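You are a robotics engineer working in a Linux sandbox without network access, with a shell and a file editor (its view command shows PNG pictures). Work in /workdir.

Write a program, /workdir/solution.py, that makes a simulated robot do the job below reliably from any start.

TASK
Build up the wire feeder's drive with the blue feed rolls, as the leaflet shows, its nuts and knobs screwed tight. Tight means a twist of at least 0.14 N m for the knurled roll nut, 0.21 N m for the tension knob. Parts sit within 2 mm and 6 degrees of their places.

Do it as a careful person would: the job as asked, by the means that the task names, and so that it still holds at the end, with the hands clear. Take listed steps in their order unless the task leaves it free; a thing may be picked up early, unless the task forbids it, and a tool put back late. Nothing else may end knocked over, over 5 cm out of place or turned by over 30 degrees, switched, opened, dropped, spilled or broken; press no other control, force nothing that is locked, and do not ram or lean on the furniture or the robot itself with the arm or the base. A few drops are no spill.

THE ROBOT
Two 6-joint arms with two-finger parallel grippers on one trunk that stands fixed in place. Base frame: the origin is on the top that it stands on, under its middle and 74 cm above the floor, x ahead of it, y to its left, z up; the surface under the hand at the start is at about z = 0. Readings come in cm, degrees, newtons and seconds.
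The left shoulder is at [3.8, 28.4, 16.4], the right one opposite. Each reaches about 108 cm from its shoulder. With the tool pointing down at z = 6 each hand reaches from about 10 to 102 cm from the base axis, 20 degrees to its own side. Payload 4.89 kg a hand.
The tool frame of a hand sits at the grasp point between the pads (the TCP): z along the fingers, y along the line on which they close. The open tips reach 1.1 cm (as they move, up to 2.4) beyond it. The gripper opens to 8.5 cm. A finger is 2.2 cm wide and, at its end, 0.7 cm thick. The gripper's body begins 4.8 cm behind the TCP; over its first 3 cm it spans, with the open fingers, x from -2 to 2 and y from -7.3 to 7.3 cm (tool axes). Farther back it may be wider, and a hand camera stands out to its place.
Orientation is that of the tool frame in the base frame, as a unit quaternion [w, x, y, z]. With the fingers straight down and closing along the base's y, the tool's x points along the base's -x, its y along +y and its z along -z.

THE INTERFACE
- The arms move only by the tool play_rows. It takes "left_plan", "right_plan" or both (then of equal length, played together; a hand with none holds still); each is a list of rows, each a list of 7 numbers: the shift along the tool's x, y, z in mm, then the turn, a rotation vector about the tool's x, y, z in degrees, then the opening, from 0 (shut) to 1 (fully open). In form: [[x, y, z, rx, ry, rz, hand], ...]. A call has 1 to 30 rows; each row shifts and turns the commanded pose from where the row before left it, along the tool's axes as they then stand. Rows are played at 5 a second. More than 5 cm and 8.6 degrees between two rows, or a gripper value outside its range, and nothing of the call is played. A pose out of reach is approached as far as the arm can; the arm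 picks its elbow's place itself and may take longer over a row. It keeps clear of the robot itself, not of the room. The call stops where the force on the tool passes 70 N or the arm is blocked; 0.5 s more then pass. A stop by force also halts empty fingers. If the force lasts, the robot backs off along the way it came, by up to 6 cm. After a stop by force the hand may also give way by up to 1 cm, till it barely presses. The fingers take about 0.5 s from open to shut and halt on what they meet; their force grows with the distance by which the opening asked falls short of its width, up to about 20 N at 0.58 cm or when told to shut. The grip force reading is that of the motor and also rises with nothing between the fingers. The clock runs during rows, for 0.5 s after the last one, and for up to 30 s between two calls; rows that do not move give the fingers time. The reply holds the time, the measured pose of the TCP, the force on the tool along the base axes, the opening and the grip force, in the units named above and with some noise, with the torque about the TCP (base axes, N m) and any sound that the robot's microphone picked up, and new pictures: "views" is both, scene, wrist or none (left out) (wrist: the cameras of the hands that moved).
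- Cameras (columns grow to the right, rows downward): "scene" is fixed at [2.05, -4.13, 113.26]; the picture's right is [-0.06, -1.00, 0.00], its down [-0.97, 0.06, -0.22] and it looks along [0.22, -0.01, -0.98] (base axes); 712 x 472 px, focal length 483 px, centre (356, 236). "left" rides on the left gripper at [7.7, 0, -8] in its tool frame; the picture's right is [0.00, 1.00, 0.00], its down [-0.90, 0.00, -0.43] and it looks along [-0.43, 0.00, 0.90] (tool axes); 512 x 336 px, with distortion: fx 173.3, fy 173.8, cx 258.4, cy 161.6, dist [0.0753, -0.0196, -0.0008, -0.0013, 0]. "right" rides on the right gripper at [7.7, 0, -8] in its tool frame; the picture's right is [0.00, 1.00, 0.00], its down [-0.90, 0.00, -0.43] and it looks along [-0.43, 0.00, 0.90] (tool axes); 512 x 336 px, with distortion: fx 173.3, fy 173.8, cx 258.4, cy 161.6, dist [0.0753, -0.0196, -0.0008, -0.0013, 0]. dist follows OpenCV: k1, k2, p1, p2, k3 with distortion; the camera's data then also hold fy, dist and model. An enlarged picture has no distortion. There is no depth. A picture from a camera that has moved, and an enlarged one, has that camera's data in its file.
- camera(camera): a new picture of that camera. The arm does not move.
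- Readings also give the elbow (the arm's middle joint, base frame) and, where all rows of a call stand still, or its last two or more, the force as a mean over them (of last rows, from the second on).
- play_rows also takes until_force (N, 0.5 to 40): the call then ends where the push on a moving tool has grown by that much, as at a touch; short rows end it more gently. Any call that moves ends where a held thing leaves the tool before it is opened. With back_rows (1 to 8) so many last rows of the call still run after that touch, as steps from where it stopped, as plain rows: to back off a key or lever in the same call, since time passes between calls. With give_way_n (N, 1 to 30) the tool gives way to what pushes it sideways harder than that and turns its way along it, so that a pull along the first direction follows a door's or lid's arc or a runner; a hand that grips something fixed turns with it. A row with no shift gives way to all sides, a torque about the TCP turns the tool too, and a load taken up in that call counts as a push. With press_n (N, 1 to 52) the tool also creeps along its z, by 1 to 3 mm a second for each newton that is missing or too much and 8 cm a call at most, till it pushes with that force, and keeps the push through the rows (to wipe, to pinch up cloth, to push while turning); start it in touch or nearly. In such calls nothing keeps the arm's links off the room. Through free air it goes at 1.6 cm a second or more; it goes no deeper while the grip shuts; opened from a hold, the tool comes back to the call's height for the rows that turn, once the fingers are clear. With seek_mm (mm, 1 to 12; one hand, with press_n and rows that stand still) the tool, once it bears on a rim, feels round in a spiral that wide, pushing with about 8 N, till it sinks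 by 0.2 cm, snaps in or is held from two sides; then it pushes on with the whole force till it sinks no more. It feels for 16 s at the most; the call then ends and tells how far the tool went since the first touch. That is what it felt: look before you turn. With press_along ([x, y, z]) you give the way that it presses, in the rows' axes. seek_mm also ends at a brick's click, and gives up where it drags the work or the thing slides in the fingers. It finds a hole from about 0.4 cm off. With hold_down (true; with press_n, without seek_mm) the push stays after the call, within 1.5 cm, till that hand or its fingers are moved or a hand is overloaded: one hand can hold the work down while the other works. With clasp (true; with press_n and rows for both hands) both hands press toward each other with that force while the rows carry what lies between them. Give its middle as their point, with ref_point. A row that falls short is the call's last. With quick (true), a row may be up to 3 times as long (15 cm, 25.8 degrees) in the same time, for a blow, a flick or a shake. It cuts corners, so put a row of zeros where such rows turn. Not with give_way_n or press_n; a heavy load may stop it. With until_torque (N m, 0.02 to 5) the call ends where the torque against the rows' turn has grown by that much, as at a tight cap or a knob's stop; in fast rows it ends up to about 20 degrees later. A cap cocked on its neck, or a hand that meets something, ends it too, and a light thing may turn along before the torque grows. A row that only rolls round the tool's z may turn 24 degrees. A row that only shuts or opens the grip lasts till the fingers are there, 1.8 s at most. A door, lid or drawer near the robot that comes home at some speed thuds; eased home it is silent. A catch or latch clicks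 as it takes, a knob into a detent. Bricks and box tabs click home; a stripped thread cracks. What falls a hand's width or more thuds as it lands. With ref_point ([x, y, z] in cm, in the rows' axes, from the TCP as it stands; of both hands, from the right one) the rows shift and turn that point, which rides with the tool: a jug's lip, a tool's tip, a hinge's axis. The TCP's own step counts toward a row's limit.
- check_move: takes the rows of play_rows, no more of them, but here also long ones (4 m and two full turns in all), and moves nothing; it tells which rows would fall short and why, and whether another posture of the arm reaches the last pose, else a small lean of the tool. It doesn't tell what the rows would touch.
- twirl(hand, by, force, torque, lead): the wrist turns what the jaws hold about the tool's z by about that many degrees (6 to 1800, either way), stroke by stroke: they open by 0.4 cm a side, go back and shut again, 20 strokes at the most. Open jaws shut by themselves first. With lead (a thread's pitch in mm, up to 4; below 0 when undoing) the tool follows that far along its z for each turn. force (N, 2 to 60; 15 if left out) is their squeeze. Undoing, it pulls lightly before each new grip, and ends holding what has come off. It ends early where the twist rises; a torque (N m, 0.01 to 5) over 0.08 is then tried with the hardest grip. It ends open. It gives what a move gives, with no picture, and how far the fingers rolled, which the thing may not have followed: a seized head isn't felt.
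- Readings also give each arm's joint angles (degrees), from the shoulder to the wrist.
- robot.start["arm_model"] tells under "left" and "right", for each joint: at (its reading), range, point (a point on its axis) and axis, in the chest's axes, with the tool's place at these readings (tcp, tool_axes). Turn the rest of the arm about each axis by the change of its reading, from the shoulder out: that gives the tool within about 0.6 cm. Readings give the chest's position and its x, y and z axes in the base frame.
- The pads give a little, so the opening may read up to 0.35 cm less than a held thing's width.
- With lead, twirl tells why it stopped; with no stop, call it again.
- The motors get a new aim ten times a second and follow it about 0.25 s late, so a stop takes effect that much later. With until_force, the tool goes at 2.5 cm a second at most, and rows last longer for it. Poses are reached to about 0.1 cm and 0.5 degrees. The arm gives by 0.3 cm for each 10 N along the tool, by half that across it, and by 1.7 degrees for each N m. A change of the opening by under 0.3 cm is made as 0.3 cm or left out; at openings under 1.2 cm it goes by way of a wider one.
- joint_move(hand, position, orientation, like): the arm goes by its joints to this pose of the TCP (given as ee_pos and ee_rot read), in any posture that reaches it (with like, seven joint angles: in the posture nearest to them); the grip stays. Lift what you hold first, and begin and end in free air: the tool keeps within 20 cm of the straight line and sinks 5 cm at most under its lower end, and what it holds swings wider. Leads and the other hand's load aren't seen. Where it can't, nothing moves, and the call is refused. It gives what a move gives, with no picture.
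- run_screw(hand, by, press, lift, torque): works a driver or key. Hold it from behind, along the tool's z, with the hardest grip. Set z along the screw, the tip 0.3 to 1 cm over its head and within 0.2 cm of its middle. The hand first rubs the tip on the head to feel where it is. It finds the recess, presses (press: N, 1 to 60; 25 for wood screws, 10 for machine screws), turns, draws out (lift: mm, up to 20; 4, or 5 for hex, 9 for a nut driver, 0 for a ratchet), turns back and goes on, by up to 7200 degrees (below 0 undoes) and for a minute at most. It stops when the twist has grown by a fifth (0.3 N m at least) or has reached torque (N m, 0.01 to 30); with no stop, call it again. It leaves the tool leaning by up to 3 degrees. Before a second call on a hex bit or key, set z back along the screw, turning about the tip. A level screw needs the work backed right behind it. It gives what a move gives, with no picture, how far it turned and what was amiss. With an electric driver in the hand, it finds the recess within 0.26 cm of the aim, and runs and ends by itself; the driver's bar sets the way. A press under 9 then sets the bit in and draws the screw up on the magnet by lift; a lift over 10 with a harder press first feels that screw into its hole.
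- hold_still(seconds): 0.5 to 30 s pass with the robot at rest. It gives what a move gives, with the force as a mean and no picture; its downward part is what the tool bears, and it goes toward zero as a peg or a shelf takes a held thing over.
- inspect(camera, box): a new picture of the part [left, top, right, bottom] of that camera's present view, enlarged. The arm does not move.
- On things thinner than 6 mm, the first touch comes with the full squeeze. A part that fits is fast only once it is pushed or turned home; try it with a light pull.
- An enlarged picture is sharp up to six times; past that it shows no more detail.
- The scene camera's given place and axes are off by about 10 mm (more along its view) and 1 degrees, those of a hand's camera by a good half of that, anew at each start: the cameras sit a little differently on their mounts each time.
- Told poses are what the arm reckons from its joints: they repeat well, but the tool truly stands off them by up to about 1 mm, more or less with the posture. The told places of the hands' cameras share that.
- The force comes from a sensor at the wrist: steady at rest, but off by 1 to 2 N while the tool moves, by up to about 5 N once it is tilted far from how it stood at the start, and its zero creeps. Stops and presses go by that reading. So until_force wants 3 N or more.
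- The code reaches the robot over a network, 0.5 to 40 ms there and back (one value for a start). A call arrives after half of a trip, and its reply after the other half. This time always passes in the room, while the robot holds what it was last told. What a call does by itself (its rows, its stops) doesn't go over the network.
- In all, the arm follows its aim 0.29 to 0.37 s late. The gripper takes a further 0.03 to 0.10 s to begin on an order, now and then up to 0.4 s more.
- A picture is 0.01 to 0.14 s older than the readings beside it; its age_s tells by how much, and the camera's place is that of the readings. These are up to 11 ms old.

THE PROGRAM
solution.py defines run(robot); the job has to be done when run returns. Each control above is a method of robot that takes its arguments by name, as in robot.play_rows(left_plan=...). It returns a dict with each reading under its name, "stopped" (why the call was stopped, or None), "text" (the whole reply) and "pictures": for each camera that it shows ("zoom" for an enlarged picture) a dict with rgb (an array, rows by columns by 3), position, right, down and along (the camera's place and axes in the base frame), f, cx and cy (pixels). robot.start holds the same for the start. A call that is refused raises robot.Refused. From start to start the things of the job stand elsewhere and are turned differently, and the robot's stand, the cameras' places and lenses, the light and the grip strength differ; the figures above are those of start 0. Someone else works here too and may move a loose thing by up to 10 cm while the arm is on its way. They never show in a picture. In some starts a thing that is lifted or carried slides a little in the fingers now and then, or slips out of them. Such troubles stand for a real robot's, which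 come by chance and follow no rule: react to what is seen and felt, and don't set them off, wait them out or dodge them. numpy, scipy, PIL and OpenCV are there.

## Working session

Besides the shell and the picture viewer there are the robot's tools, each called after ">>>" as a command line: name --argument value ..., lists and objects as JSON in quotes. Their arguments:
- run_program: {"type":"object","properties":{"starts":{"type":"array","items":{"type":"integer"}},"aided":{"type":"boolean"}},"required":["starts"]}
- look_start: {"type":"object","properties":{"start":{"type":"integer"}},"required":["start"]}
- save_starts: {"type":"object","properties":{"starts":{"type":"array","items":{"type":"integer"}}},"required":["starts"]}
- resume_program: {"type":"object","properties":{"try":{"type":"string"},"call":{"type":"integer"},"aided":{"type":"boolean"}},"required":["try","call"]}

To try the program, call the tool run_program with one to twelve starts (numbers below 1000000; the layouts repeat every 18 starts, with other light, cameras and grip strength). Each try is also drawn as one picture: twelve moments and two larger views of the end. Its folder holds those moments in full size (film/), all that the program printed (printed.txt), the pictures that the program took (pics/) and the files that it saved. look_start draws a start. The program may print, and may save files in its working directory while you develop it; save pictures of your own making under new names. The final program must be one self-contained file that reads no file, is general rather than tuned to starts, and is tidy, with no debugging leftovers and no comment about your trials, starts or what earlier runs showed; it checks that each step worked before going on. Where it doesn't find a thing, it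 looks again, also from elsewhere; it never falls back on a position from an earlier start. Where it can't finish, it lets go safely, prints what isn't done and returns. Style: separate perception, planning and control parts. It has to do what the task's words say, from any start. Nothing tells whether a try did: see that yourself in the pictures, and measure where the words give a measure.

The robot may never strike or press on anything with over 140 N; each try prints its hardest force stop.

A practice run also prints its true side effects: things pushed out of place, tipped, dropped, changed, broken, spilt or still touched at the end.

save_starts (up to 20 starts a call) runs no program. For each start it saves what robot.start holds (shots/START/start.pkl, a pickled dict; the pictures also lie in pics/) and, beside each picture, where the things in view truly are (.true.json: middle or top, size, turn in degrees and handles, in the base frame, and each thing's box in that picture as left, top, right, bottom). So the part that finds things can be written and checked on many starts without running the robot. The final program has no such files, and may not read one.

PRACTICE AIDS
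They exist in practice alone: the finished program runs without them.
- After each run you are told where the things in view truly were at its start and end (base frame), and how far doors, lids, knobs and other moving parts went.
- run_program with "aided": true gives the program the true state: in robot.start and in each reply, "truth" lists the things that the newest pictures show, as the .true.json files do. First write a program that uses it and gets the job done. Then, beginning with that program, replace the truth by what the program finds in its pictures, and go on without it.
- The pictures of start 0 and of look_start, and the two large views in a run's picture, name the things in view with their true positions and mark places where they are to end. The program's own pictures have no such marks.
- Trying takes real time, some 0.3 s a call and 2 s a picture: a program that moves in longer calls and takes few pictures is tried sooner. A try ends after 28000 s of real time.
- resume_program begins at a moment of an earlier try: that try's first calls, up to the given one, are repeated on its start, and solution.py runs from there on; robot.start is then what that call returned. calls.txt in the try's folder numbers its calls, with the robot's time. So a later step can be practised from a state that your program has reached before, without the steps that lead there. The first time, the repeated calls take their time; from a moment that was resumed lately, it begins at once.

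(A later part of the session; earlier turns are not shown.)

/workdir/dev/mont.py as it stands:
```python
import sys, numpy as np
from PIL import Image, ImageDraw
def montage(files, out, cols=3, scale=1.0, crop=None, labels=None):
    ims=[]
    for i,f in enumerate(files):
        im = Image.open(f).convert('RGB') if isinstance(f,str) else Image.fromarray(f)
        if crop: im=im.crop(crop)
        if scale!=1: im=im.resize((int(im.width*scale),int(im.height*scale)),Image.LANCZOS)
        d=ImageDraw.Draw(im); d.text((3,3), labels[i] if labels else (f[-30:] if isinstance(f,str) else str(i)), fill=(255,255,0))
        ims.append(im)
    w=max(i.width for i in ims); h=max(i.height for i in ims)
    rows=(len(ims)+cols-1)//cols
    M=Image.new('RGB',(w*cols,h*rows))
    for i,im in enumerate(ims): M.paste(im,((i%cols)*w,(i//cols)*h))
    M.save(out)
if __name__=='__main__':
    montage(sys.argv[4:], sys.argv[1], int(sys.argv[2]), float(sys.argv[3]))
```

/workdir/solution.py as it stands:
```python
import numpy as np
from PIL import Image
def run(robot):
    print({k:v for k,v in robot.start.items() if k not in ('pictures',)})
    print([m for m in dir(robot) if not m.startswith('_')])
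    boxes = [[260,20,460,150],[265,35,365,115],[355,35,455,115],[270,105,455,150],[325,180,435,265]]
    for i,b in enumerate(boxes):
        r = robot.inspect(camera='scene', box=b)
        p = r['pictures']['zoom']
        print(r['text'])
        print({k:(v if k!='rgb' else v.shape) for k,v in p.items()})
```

View /workdir/out/a.png

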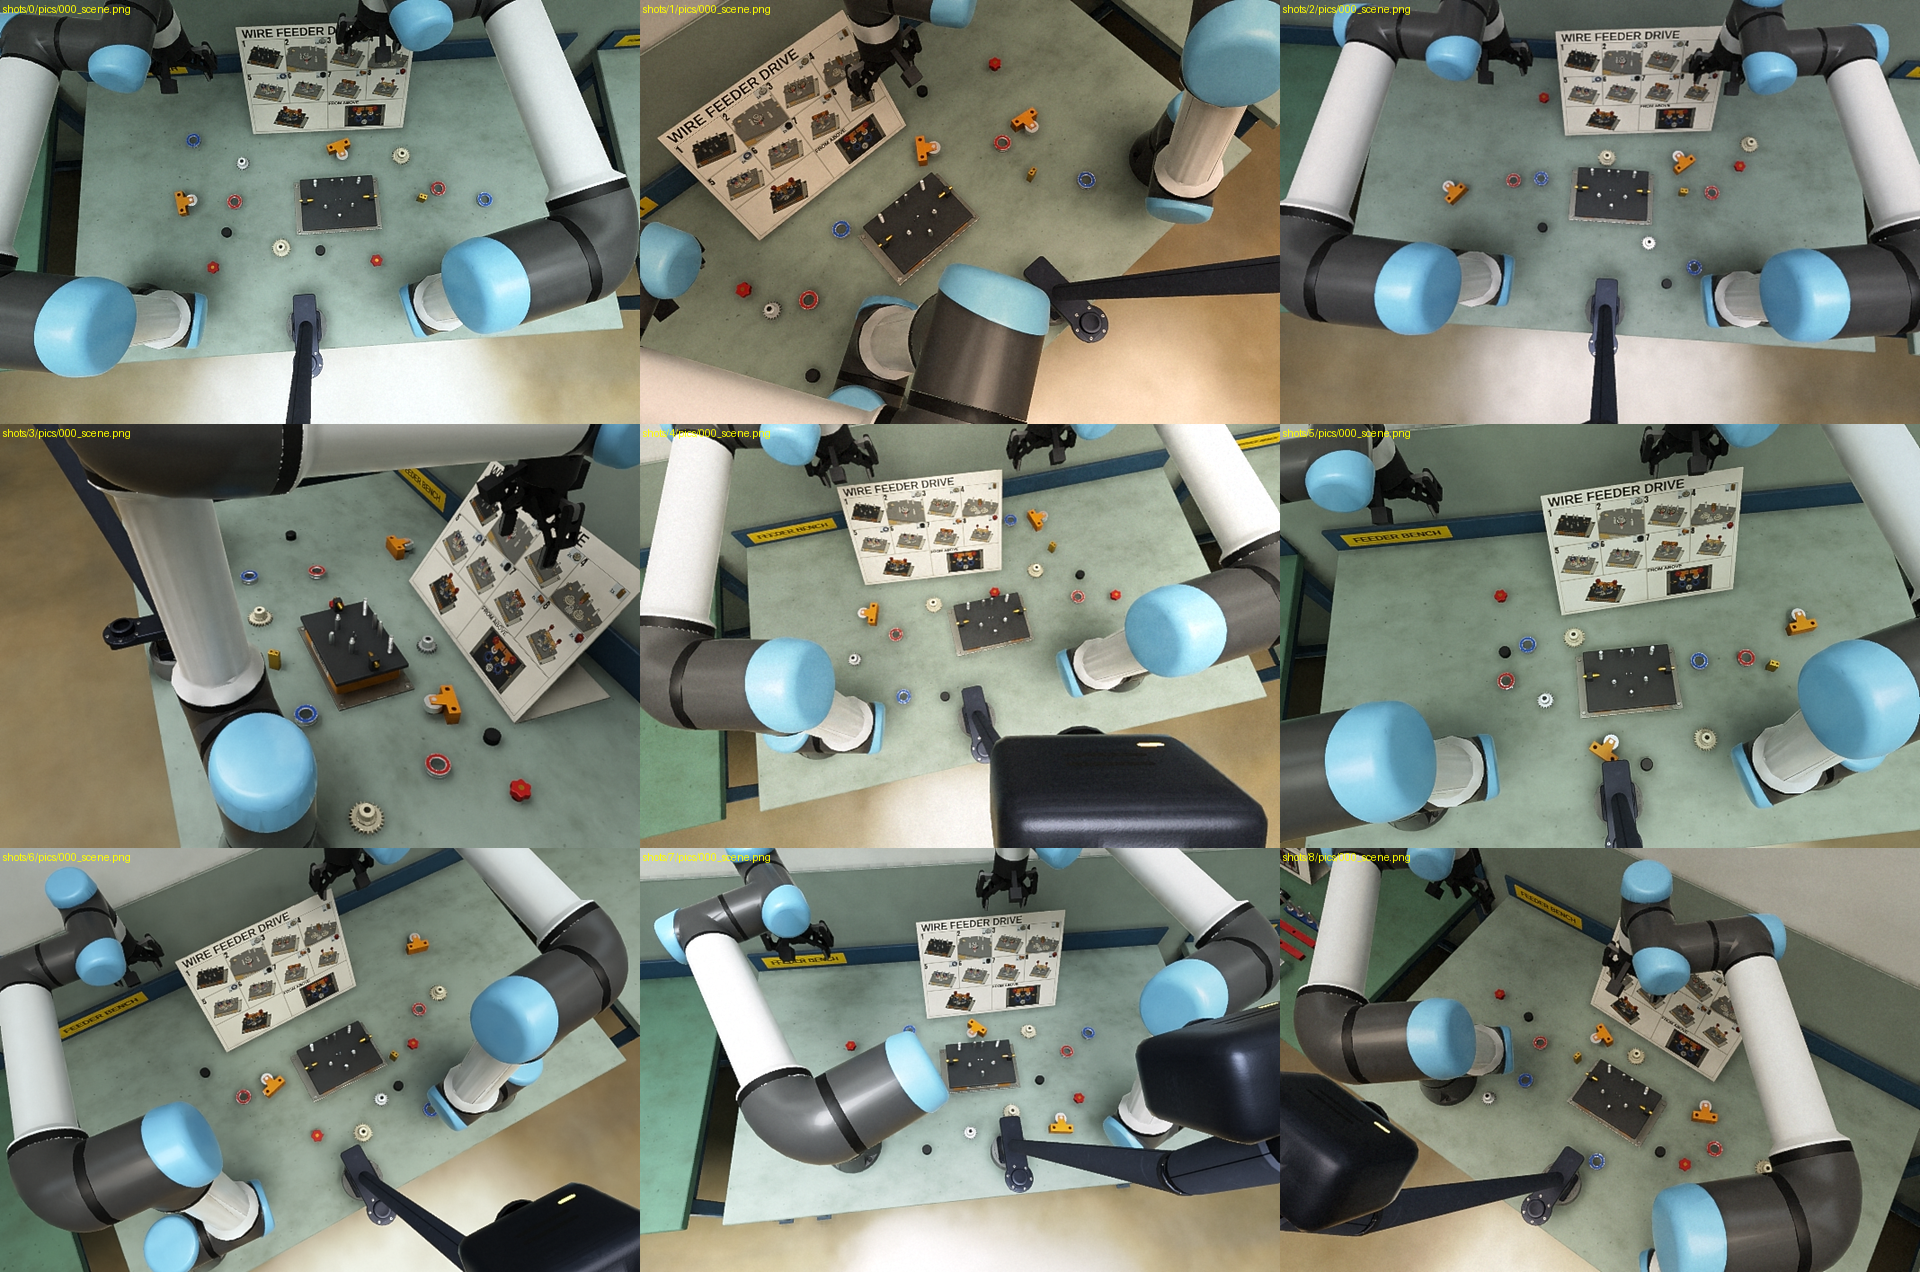

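View /workdir/out/b.png

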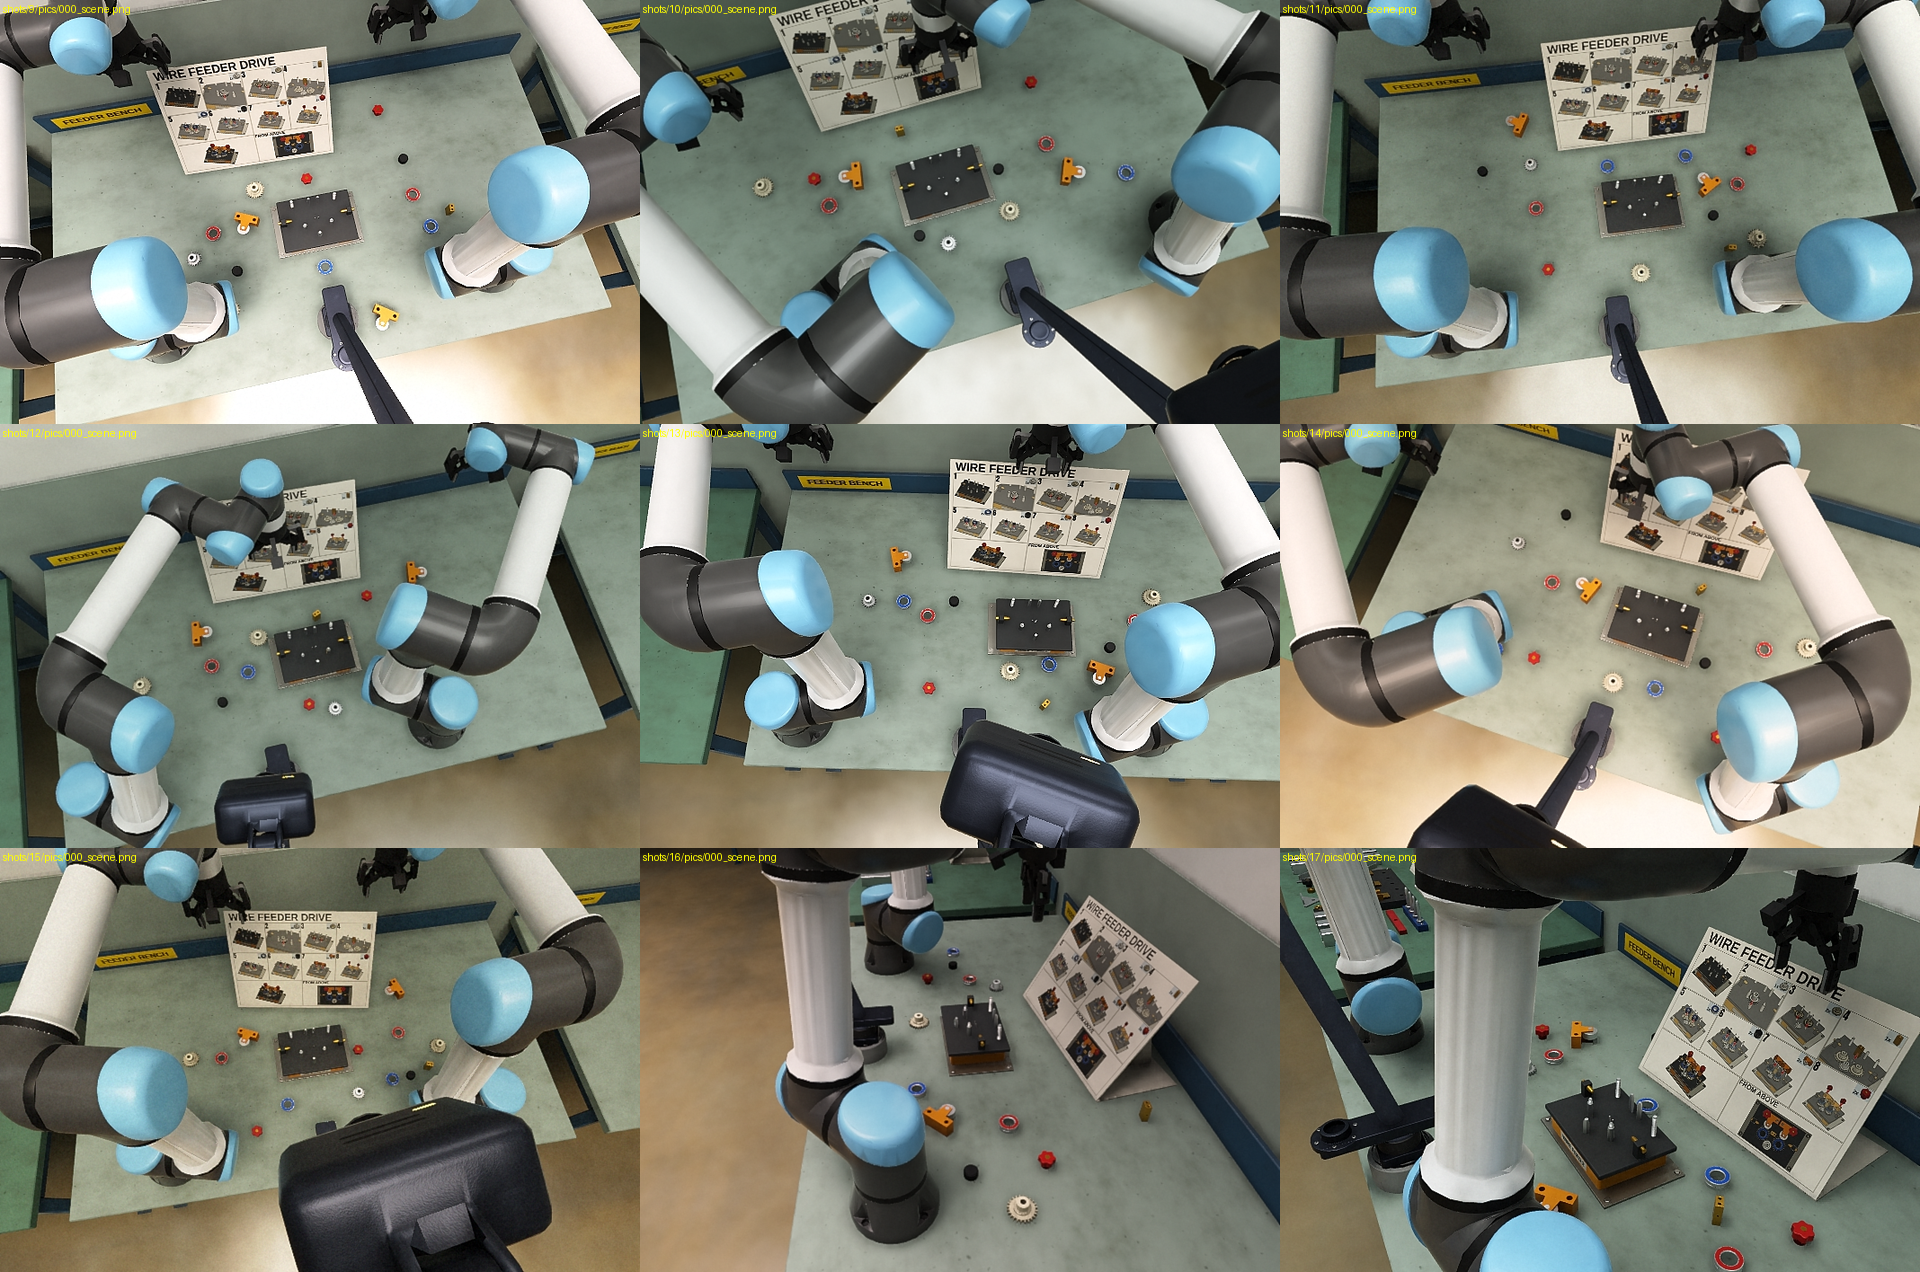

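```bash
cd /workdir; cat > dev/lib0.py <<'EOF'
import numpy as np, pickle, math, time
import cv2
from scipy.spatial.transform import Rotation as Rot
np.set_printoptions(precision=3, suppress=True, linewidth=200)
def q2R(q): return Rot.from_quat([q[1],q[2],q[3],q[0]]).as_matrix()
def R2q(R):
    q=Rot.from_matrix(R).as_quat(); return [q[3],q[0],q[1],q[2]]
def Rz(d): return Rot.from_euler('z',d,degrees=True).as_matrix()
def Ry(d): return Rot.from_euler('y',d,degrees=True).as_matrix()
DOWN=np.diag([-1.,1,-1])
def down(yaw,tilt=0): return Rz(yaw)@DOWN@Ry(tilt)
class B:
    def __init__(s,robot):
        s.r=robot; s.last=robot.start; s.op={h:min(1,robot.start[h+'_finger_gap']/8.52) for h in('left','right')}; s.log=[]
    def pose(s,h): return np.array(s.last[h+'_ee_pos'],float), q2R(s.last[h+'_ee_rot'])
    def rows(s,h,p1,R1,op=None,step=45,rstep=8,p0=None,R0=None):
        if p0 is None: p0,R0=s.pose(h)
        if op is None: op=s.op[h]
        rv=Rot.from_matrix(R0.T@R1).as_rotvec(degrees=True); d=(np.array(p1)-p0)*10
        n=max(1,int(np.ceil(max(np.linalg.norm(d)/step,np.linalg.norm(rv)/rstep))))
        out=[];R=R0
        for i in range(n):
            out.append([*(R.T@d/n),*(rv/n),op]); R=R@Rot.from_rotvec(rv/n,degrees=True).as_matrix()
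        return [[float(x) for x in r] for r in out]
    def play(s,h,rows,**kw):
        for i in range(0,len(rows),30):
            s.last=s.r.play_rows(**{h+'_plan':rows[i:i+30]},**kw)
            s.op[h]=rows[i:i+30][-1][6]
            if s.last['stopped']: print('STOP',s.last['stopped']); break
        return s.last
    def move(s,h,p,R=None,op=None,step=45,fine=False,**kw):
        if R is None: R=s.pose(h)[1]
        r=s.play(h,s.rows(h,p,R,op,step),**kw)
        if fine:
            s.play(h,s.rows(h,p,R,op,step)+[[0,0,0,0,0,0,s.op[h]]])
        return s.last
    def grip(s,h,op): return s.play(h,[[0,0,0,0,0,0,op]])
    def st(s,h,tag=''):
        l=s.last; p,R=s.pose(h)
        print(tag,'t',l['time_s'],p,'yaw %.2f'%math.degrees(math.atan2(-R[1,0],-R[0,0])),'z',R[:,2],'F',l[h+'_contact_force'],'M',l[h+'_moment'],'gap',l[h+'_finger_gap'],l[h+'_gripper_force'],l['stopped'])
    def extra(s):
        print('   >>',' | '.join(x for x in s.last['text'].split('\n') if not x.startswith(('left_','right_','chest','time_s'))))
    def cam(s,c,tag=''):
        r=s.r.camera(camera=c); p=r['pictures'][c]; s.rec(tag,c,p); return p
    def rec(s,tag,c,p):
        s.log.append(dict(tag=tag,cam=c,pic=p,pose=s.pose(c) if c!='scene' else None,gap=s.last.get(c+'_finger_gap')))
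    def zoom(s,c,box,tag=''):
        r=s.r.inspect(camera=c,box=[int(round(b)) for b in box]); p=r['pictures']['zoom']; s.rec(tag,c,p); return p
    def zoom_at(s,h,X,k=6,tag=''):
        p,R=s.pose(h); c=p+R@np.array([7.7,0,-8]); A=np.array([[0,1,0],[-.9025,0,-.4305],[-.4305,0,.9025]])@R.T
        v=A@(np.array(X)-c); u=258.4+173.3*v[0]/v[2]; w=161.6+173.8*v[1]/v[2]
        hw,hh=256/k,168/k
        u=np.clip(u,hw,512-hw); w=np.clip(w,hh,336-hh)
        return s.zoom(h,[u-hw,w-hh,u+hw,w+hh],tag)
    def save(s,name='log.pkl'): pickle.dump(s.log,open(name,'wb'))
EOF
cat > dev/e1.py <<'EOF'
def run(robot):
    b=B(robot)
    h='right'
    b.move(h,[45,-9,33],down(0),fine=True); b.st(h)
    b.move(h,[42,-9,17],down(0,-25),fine=True); b.st(h)
    b.cam(h)
    b.move(h,[38,-9,20],down(0,-45),fine=True); b.st(h)
    b.cam(h)
    b.move(h,[45,-40,33],down(0),fine=True); b.st(h)
    for bx in [[265,40,320,78],[310,38,365,76],[360,36,415,74],[405,34,460,72],[270,76,325,114],[315,74,370,112],[360,72,415,110],[405,70,460,108],[290,110,360,150],[370,108,440,148]]:
        b.zoom('scene',bx)
    b.save()
EOF
cat dev/lib0.py dev/e1.py > solution.py
```

```text
(no output)
```

>>> run_program --starts '[0]' --aided true

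```text
start 0: the program ran to its end; ended at 10 s after 20 calls; force stops 0; side effects: none; picture: runs/003_start0/film.png
truly, at the start (base frame, cm): drive pinion middle [44.5, 15.1, 1.2], turned 15.0 degrees; brass wire guide middle [30.9, -32.5, 2.0], turned -113.0 degrees; carrier gear middle [20.3, 5.6, 1.3], turned 46.0 degrees; blue feed roll middle [52.0, 28.6, 0.7], turned 106.0 degrees; pressure arm middle [34.1, 29.8, 1.5], turned 11.0 degrees; carrier gear middle [43.7, -28.6, 1.3], turned 80.0 degrees; blue feed roll middle [29.6, -49.6, 0.7], turned -42.0 degrees; pressure arm middle [45.6, -12.0, 1.5], turned -73.0 degrees; knurled roll nut middle [25.3, 19.9, 0.9], turned -39.0 degrees; tension knob middle [16.1, 23.3, 1.3], turned 2.0 degrees; knurled roll nut middle [18.8, -4.6, 0.9], turned -111.0 degrees; tension knob middle [15.1, -18.9, 1.3], turned -85.0 degrees; feeder leaflet middle [62.2, -9.2, 13.3], turned -91.0 degrees; red feed roll middle [33.5, 17.5, 0.7], turned -90.0 degrees
truly, at the end (base frame, cm): drive pinion middle [44.5, 15.1, 1.2], turned 15.0 degrees; brass wire guide middle [30.9, -32.5, 2.0], turned -113.0 degrees; carrier gear middle [20.3, 5.6, 1.3], turned 46.0 degrees; blue feed roll middle [52.0, 28.6, 0.7], turned 106.0 degrees; pressure arm middle [34.1, 29.8, 1.5], turned 11.0 degrees; carrier gear middle [43.7, -28.6, 1.3], turned 80.0 degrees; blue feed roll middle [29.6, -49.6, 0.7], turned -42.0 degrees; pressure arm middle [45.6, -12.0, 1.5], turned -73.0 degrees; knurled roll nut middle [25.3, 19.9, 0.9], turned -39.0 degrees; tension knob middle [16.1, 23.3, 1.3], turned 2.0 degrees; knurled roll nut middle [18.8, -4.6, 0.9], turned -111.0 degrees; tension knob middle [15.1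, -18.9, 1.3], turned -85.0 degrees; red feed roll middle [33.5, -37.5, 0.7], turned -90.0 degrees; red feed roll middle [33.5, 17.5, 0.7], turned -90.0 degrees; feeder leaflet middle [62.2, -9.2, 13.3], turned -91.0 degrees
 t 2.2 [45.01 -9.   33.05] yaw -0.00 z [ 0.  0. -1.] F [0.9, 0.6, -0.1] M [-0.1, 0.13, 0.0] gap 8.52 0.0 None
 t 4.7 [41.95 -8.98 16.96] yaw -0.12 z [ 0.42  -0.    -0.908] F [1.1, 0.3, 1.6] M [-0.06, 0.27, 0.01] gap 8.52 0.0 None
 t 6.9 [38.03 -9.   19.98] yaw 0.09 z [ 0.707  0.003 -0.707] F [1.2, 0.7, 1.3] M [-0.09, 0.3, -0.06] gap 8.52 0.1 None
 t 10.2 [ 45.07 -40.04  32.99] yaw 0.11 z [ 0.    -0.006 -1.   ] F [0.7, 0.4, 0.0] M [-0.07, 0.12, 0.0] gap 8.52 0.0 None
```

```bash
cd /workdir; ls runs/003_start0 runs/003_start0/pics | head -60; P=runs/003_start0/pics; Z=($(ls $P/*zoom.png)); python3 dev/mont.py out/a.png 2 1 ${Z[@]:0:4};  python3 dev/mont.py out/b.png 2 1 ${Z[@]:4:6}
```

```text
runs/003_start0:
calls.txt
film
film.png
log.pkl
pics
printed.txt
solution.py

runs/003_start0/pics:
000_left.json
000_left.png
000_right.json
000_right.png
000_scene.json
000_scene.png
005_right.json
005_right.png
009_right.json
009_right.png
012_zoom.json
012_zoom.png
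013_zoom.json
013_zoom.png
014_zoom.json
014_zoom.png
015_zoom.json
015_zoom.png
016_zoom.json
016_zoom.png
017_zoom.json
017_zoom.png
018_zoom.json
018_zoom.png
019_zoom.json
019_zoom.png
020_zoom.json
020_zoom.png
021_zoom.json
021_zoom.png
```

View /workdir/out/a.png

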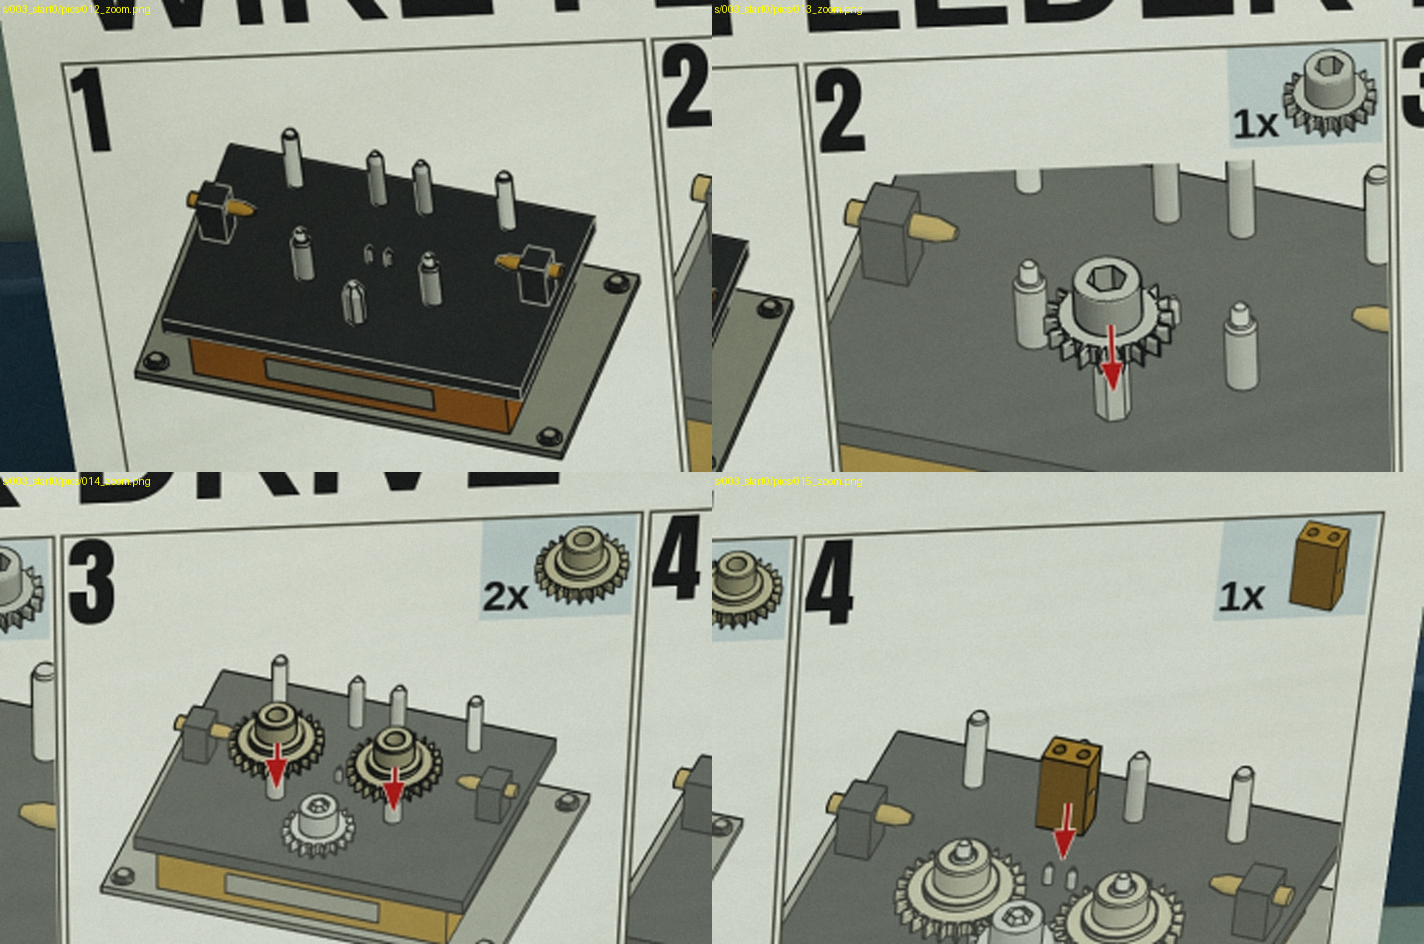

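View /workdir/out/b.png

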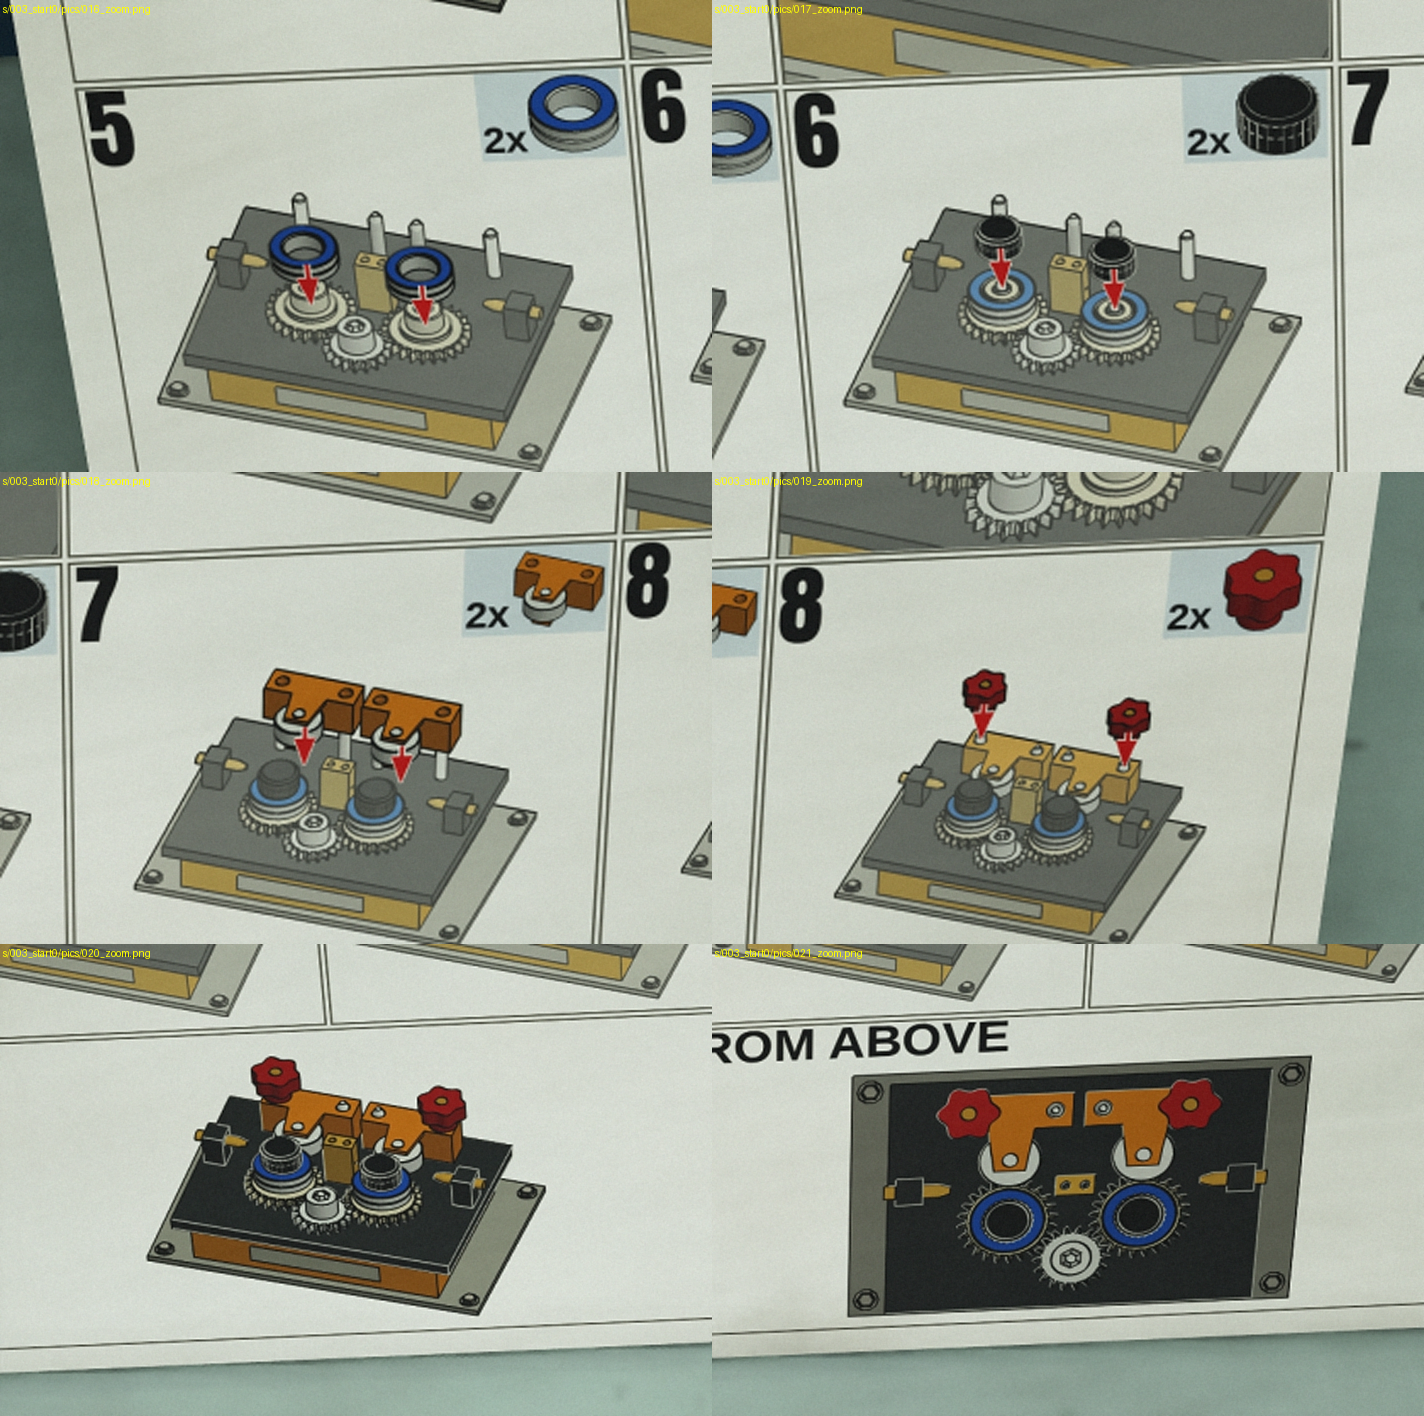

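```bash
cd /workdir; cat > dev/e2.py <<'EOF'
def run(robot):
    b=B(robot)
    T=robot.start['truth']
    def th(n,i=0): return np.array([t for t in T if t['name']==n][i]['centre'])
    h='left'
    for n,i in [('drive pinion',0),('blue feed roll',0),('pressure arm',0),('knurled roll nut',0),('tension knob',0),('carrier gear',0)]:
        c=th(n,i)
        b.move(h,[c[0],c[1],10],down(0)); 
        b.move(h,[c[0],c[1],5.5],down(0),fine=True); b.st(h,n)
        b.zoom_at(h,c,5,n)
        b.move(h,[c[0]+7.0,c[1],6.5],down(0),fine=True);
        b.zoom_at(h,c,5,n)
        b.move(h,[c[0]+7.0,c[1],10],down(0))
    b.move(h,[30,30,25],down(0))
    h='right'
    b.move(h,[35,-20,25],down(0))
    c=th('brass wire guide')
    b.move(h,[c[0],c[1],7],down(0),fine=True); b.zoom_at(h,c,5,'guide')
    b.move(h,[c[0]+7,c[1],7],down(0),fine=True); b.zoom_at(h,c,5,'guide')
    b.move(h,[35,-20,20],down(0))
    P=np.array([31,-11,7])
    for yaw in [0,60,120,-60,-120]:
        b.move(h,P+[0,0,9],down(yaw),fine=True); b.st(h,'plate')
        b.cam(h,'plate')
        b.zoom_at(h,P,2.2,'plate')
    b.save()
EOF
cat dev/lib0.py dev/e2.py > solution.py
```

```text
(no output)
```

>>> run_program --starts '[0]' --aided true

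```text
start 0: the program ran to its end; ended at 67 s after 77 calls; force stops 0; side effects: none; picture: runs/004_start0/film.png
truly, at the start (base frame, cm): drive pinion middle [44.5, 15.1, 1.2], turned 15.0 degrees; brass wire guide middle [30.9, -32.5, 2.0], turned -113.0 degrees; carrier gear middle [20.3, 5.6, 1.3], turned 46.0 degrees; blue feed roll middle [52.0, 28.6, 0.7], turned 106.0 degrees; pressure arm middle [34.1, 29.8, 1.5], turned 11.0 degrees; carrier gear middle [43.7, -28.6, 1.3], turned 80.0 degrees; blue feed roll middle [29.6, -49.6, 0.7], turned -42.0 degrees; pressure arm middle [45.6, -12.0, 1.5], turned -73.0 degrees; knurled roll nut middle [25.3, 19.9, 0.9], turned -39.0 degrees; tension knob middle [16.1, 23.3, 1.3], turned 2.0 degrees; knurled roll nut middle [18.8, -4.6, 0.9], turned -111.0 degrees; tension knob middle [15.1, -18.9, 1.3], turned -85.0 degrees; feeder leaflet middle [62.2, -9.2, 13.3], turned -91.0 degrees; red feed roll middle [33.5, 17.5, 0.7], turned -90.0 degrees
truly, at the end (base frame, cm): drive pinion middle [44.5, 15.1, 1.2], turned 15.0 degrees; brass wire guide middle [30.9, -32.5, 2.0], turned -113.0 degrees; carrier gear middle [20.3, 5.6, 1.3], turned 46.0 degrees; blue feed roll middle [52.0, 28.6, 0.7], turned 106.0 degrees; pressure arm middle [34.1, 29.8, 1.5], turned 11.0 degrees; carrier gear middle [43.7, -28.6, 1.3], turned 80.0 degrees; blue feed roll middle [29.6, -49.6, 0.7], turned -42.0 degrees; pressure arm middle [45.6, -12.0, 1.5], turned -73.0 degrees; knurled roll nut middle [25.3, 19.9, 0.9], turned -39.0 degrees; tension knob middle [16.1, 23.3, 1.3], turned 2.0 degrees; knurled roll nut middle [18.8, -4.6, 0.9], turned -111.0 degrees; tension knob middle [15.1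, -18.9, 1.3], turned -85.0 degrees; red feed roll middle [33.5, 17.5, 0.7], turned -90.0 degrees; red feed roll middle [33.5, -37.5, 0.7], turned -90.0 degrees; feeder leaflet middle [62.2, -9.2, 13.3], turned -91.0 degrees
drive pinion t 3.9 [44.53 15.1   5.54] yaw -0.00 z [ 0.  0. -1.] F [-1.1, -0.3, 0.3] M [0.03, -0.17, 0.01] gap 8.52 0.1 None
blue feed roll t 10.0 [52.06 28.63  5.51] yaw -0.00 z [ 0.  0. -1.] F [-1.1, -1.3, 0.2] M [0.19, -0.16, 0.01] gap 8.52 0.1 None
pressure arm t 16.5 [34.18 29.82  5.49] yaw -0.00 z [ 0.004  0.    -1.   ] F [-1.6, -0.4, 0.4] M [0.05, -0.23, 0.02] gap 8.52 0.1 None
knurled roll nut t 23.1 [25.34 19.86  5.51] yaw -0.00 z [ 0.004  0.002 -1.   ] F [-1.1, -0.5, 0.7] M [0.07, -0.15, 0.01] gap 8.52 0.1 None
tension knob t 29.0 [16.74 23.17  9.92] yaw -0.00 z [ 0.     0.002 -1.   ] F [-1.6, -1.5, 0.8] M [0.21, -0.23, 0.01] gap 8.52 0.1 None
carrier gear t 35.6 [20.33  5.58  5.51] yaw -0.00 z [ 0.002  0.002 -1.   ] F [-0.6, -0.4, 0.5] M [0.04, -0.09, 0.0] gap 8.52 0.0 None
plate t 50.6 [ 31.07 -10.98  16.02] yaw -0.46 z [-0.006  0.008 -1.   ] F [-0.1, 0.4, -0.1] M [-0.06, -0.02, 0.0] gap 8.52 0.0 None
plate t 53.9 [ 30.99 -10.97  15.98] yaw 59.75 z [ 0.006 -0.003 -1.   ] F [1.0, 0.7, -1.0] M [-0.09, 0.14, 0.0] gap 8.52 0.1 None
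plate t 57.2 [ 30.96 -11.09  16.05] yaw 120.00 z [-0.002  0.001 -1.   ] F [0.7, 0.3, -0.3] M [-0.05, 0.09, 0.0] gap 8.52 0.1 None
plate t 63.4 [ 30.97 -10.99  16.04] yaw -60.26 z [-0.002  0.001 -1.   ] F [0.9, 1.0, -0.6] M [-0.12, 0.12, 0.01] gap 8.52 0.1 None
plate t 66.7 [ 31.02 -11.    15.99] yaw -120.16 z [ 0.003 -0.005 -1.   ] F [0.3, 0.4, -0.3] M [-0.07, 0.04, 0.01] gap 8.52 0.1 None
```

```bash
cd /workdir; P=runs/004_start0/pics; Z=($(ls $P/*zoom.png)); python3 dev/mont.py out/a.png 4 0.9 ${Z[@]:0:14};  python3 dev/mont.py out/b.png 3 1 ${Z[@]:14:5} $(ls $P/*right.png | sed -n 2p)
```

```text
(no output)
```

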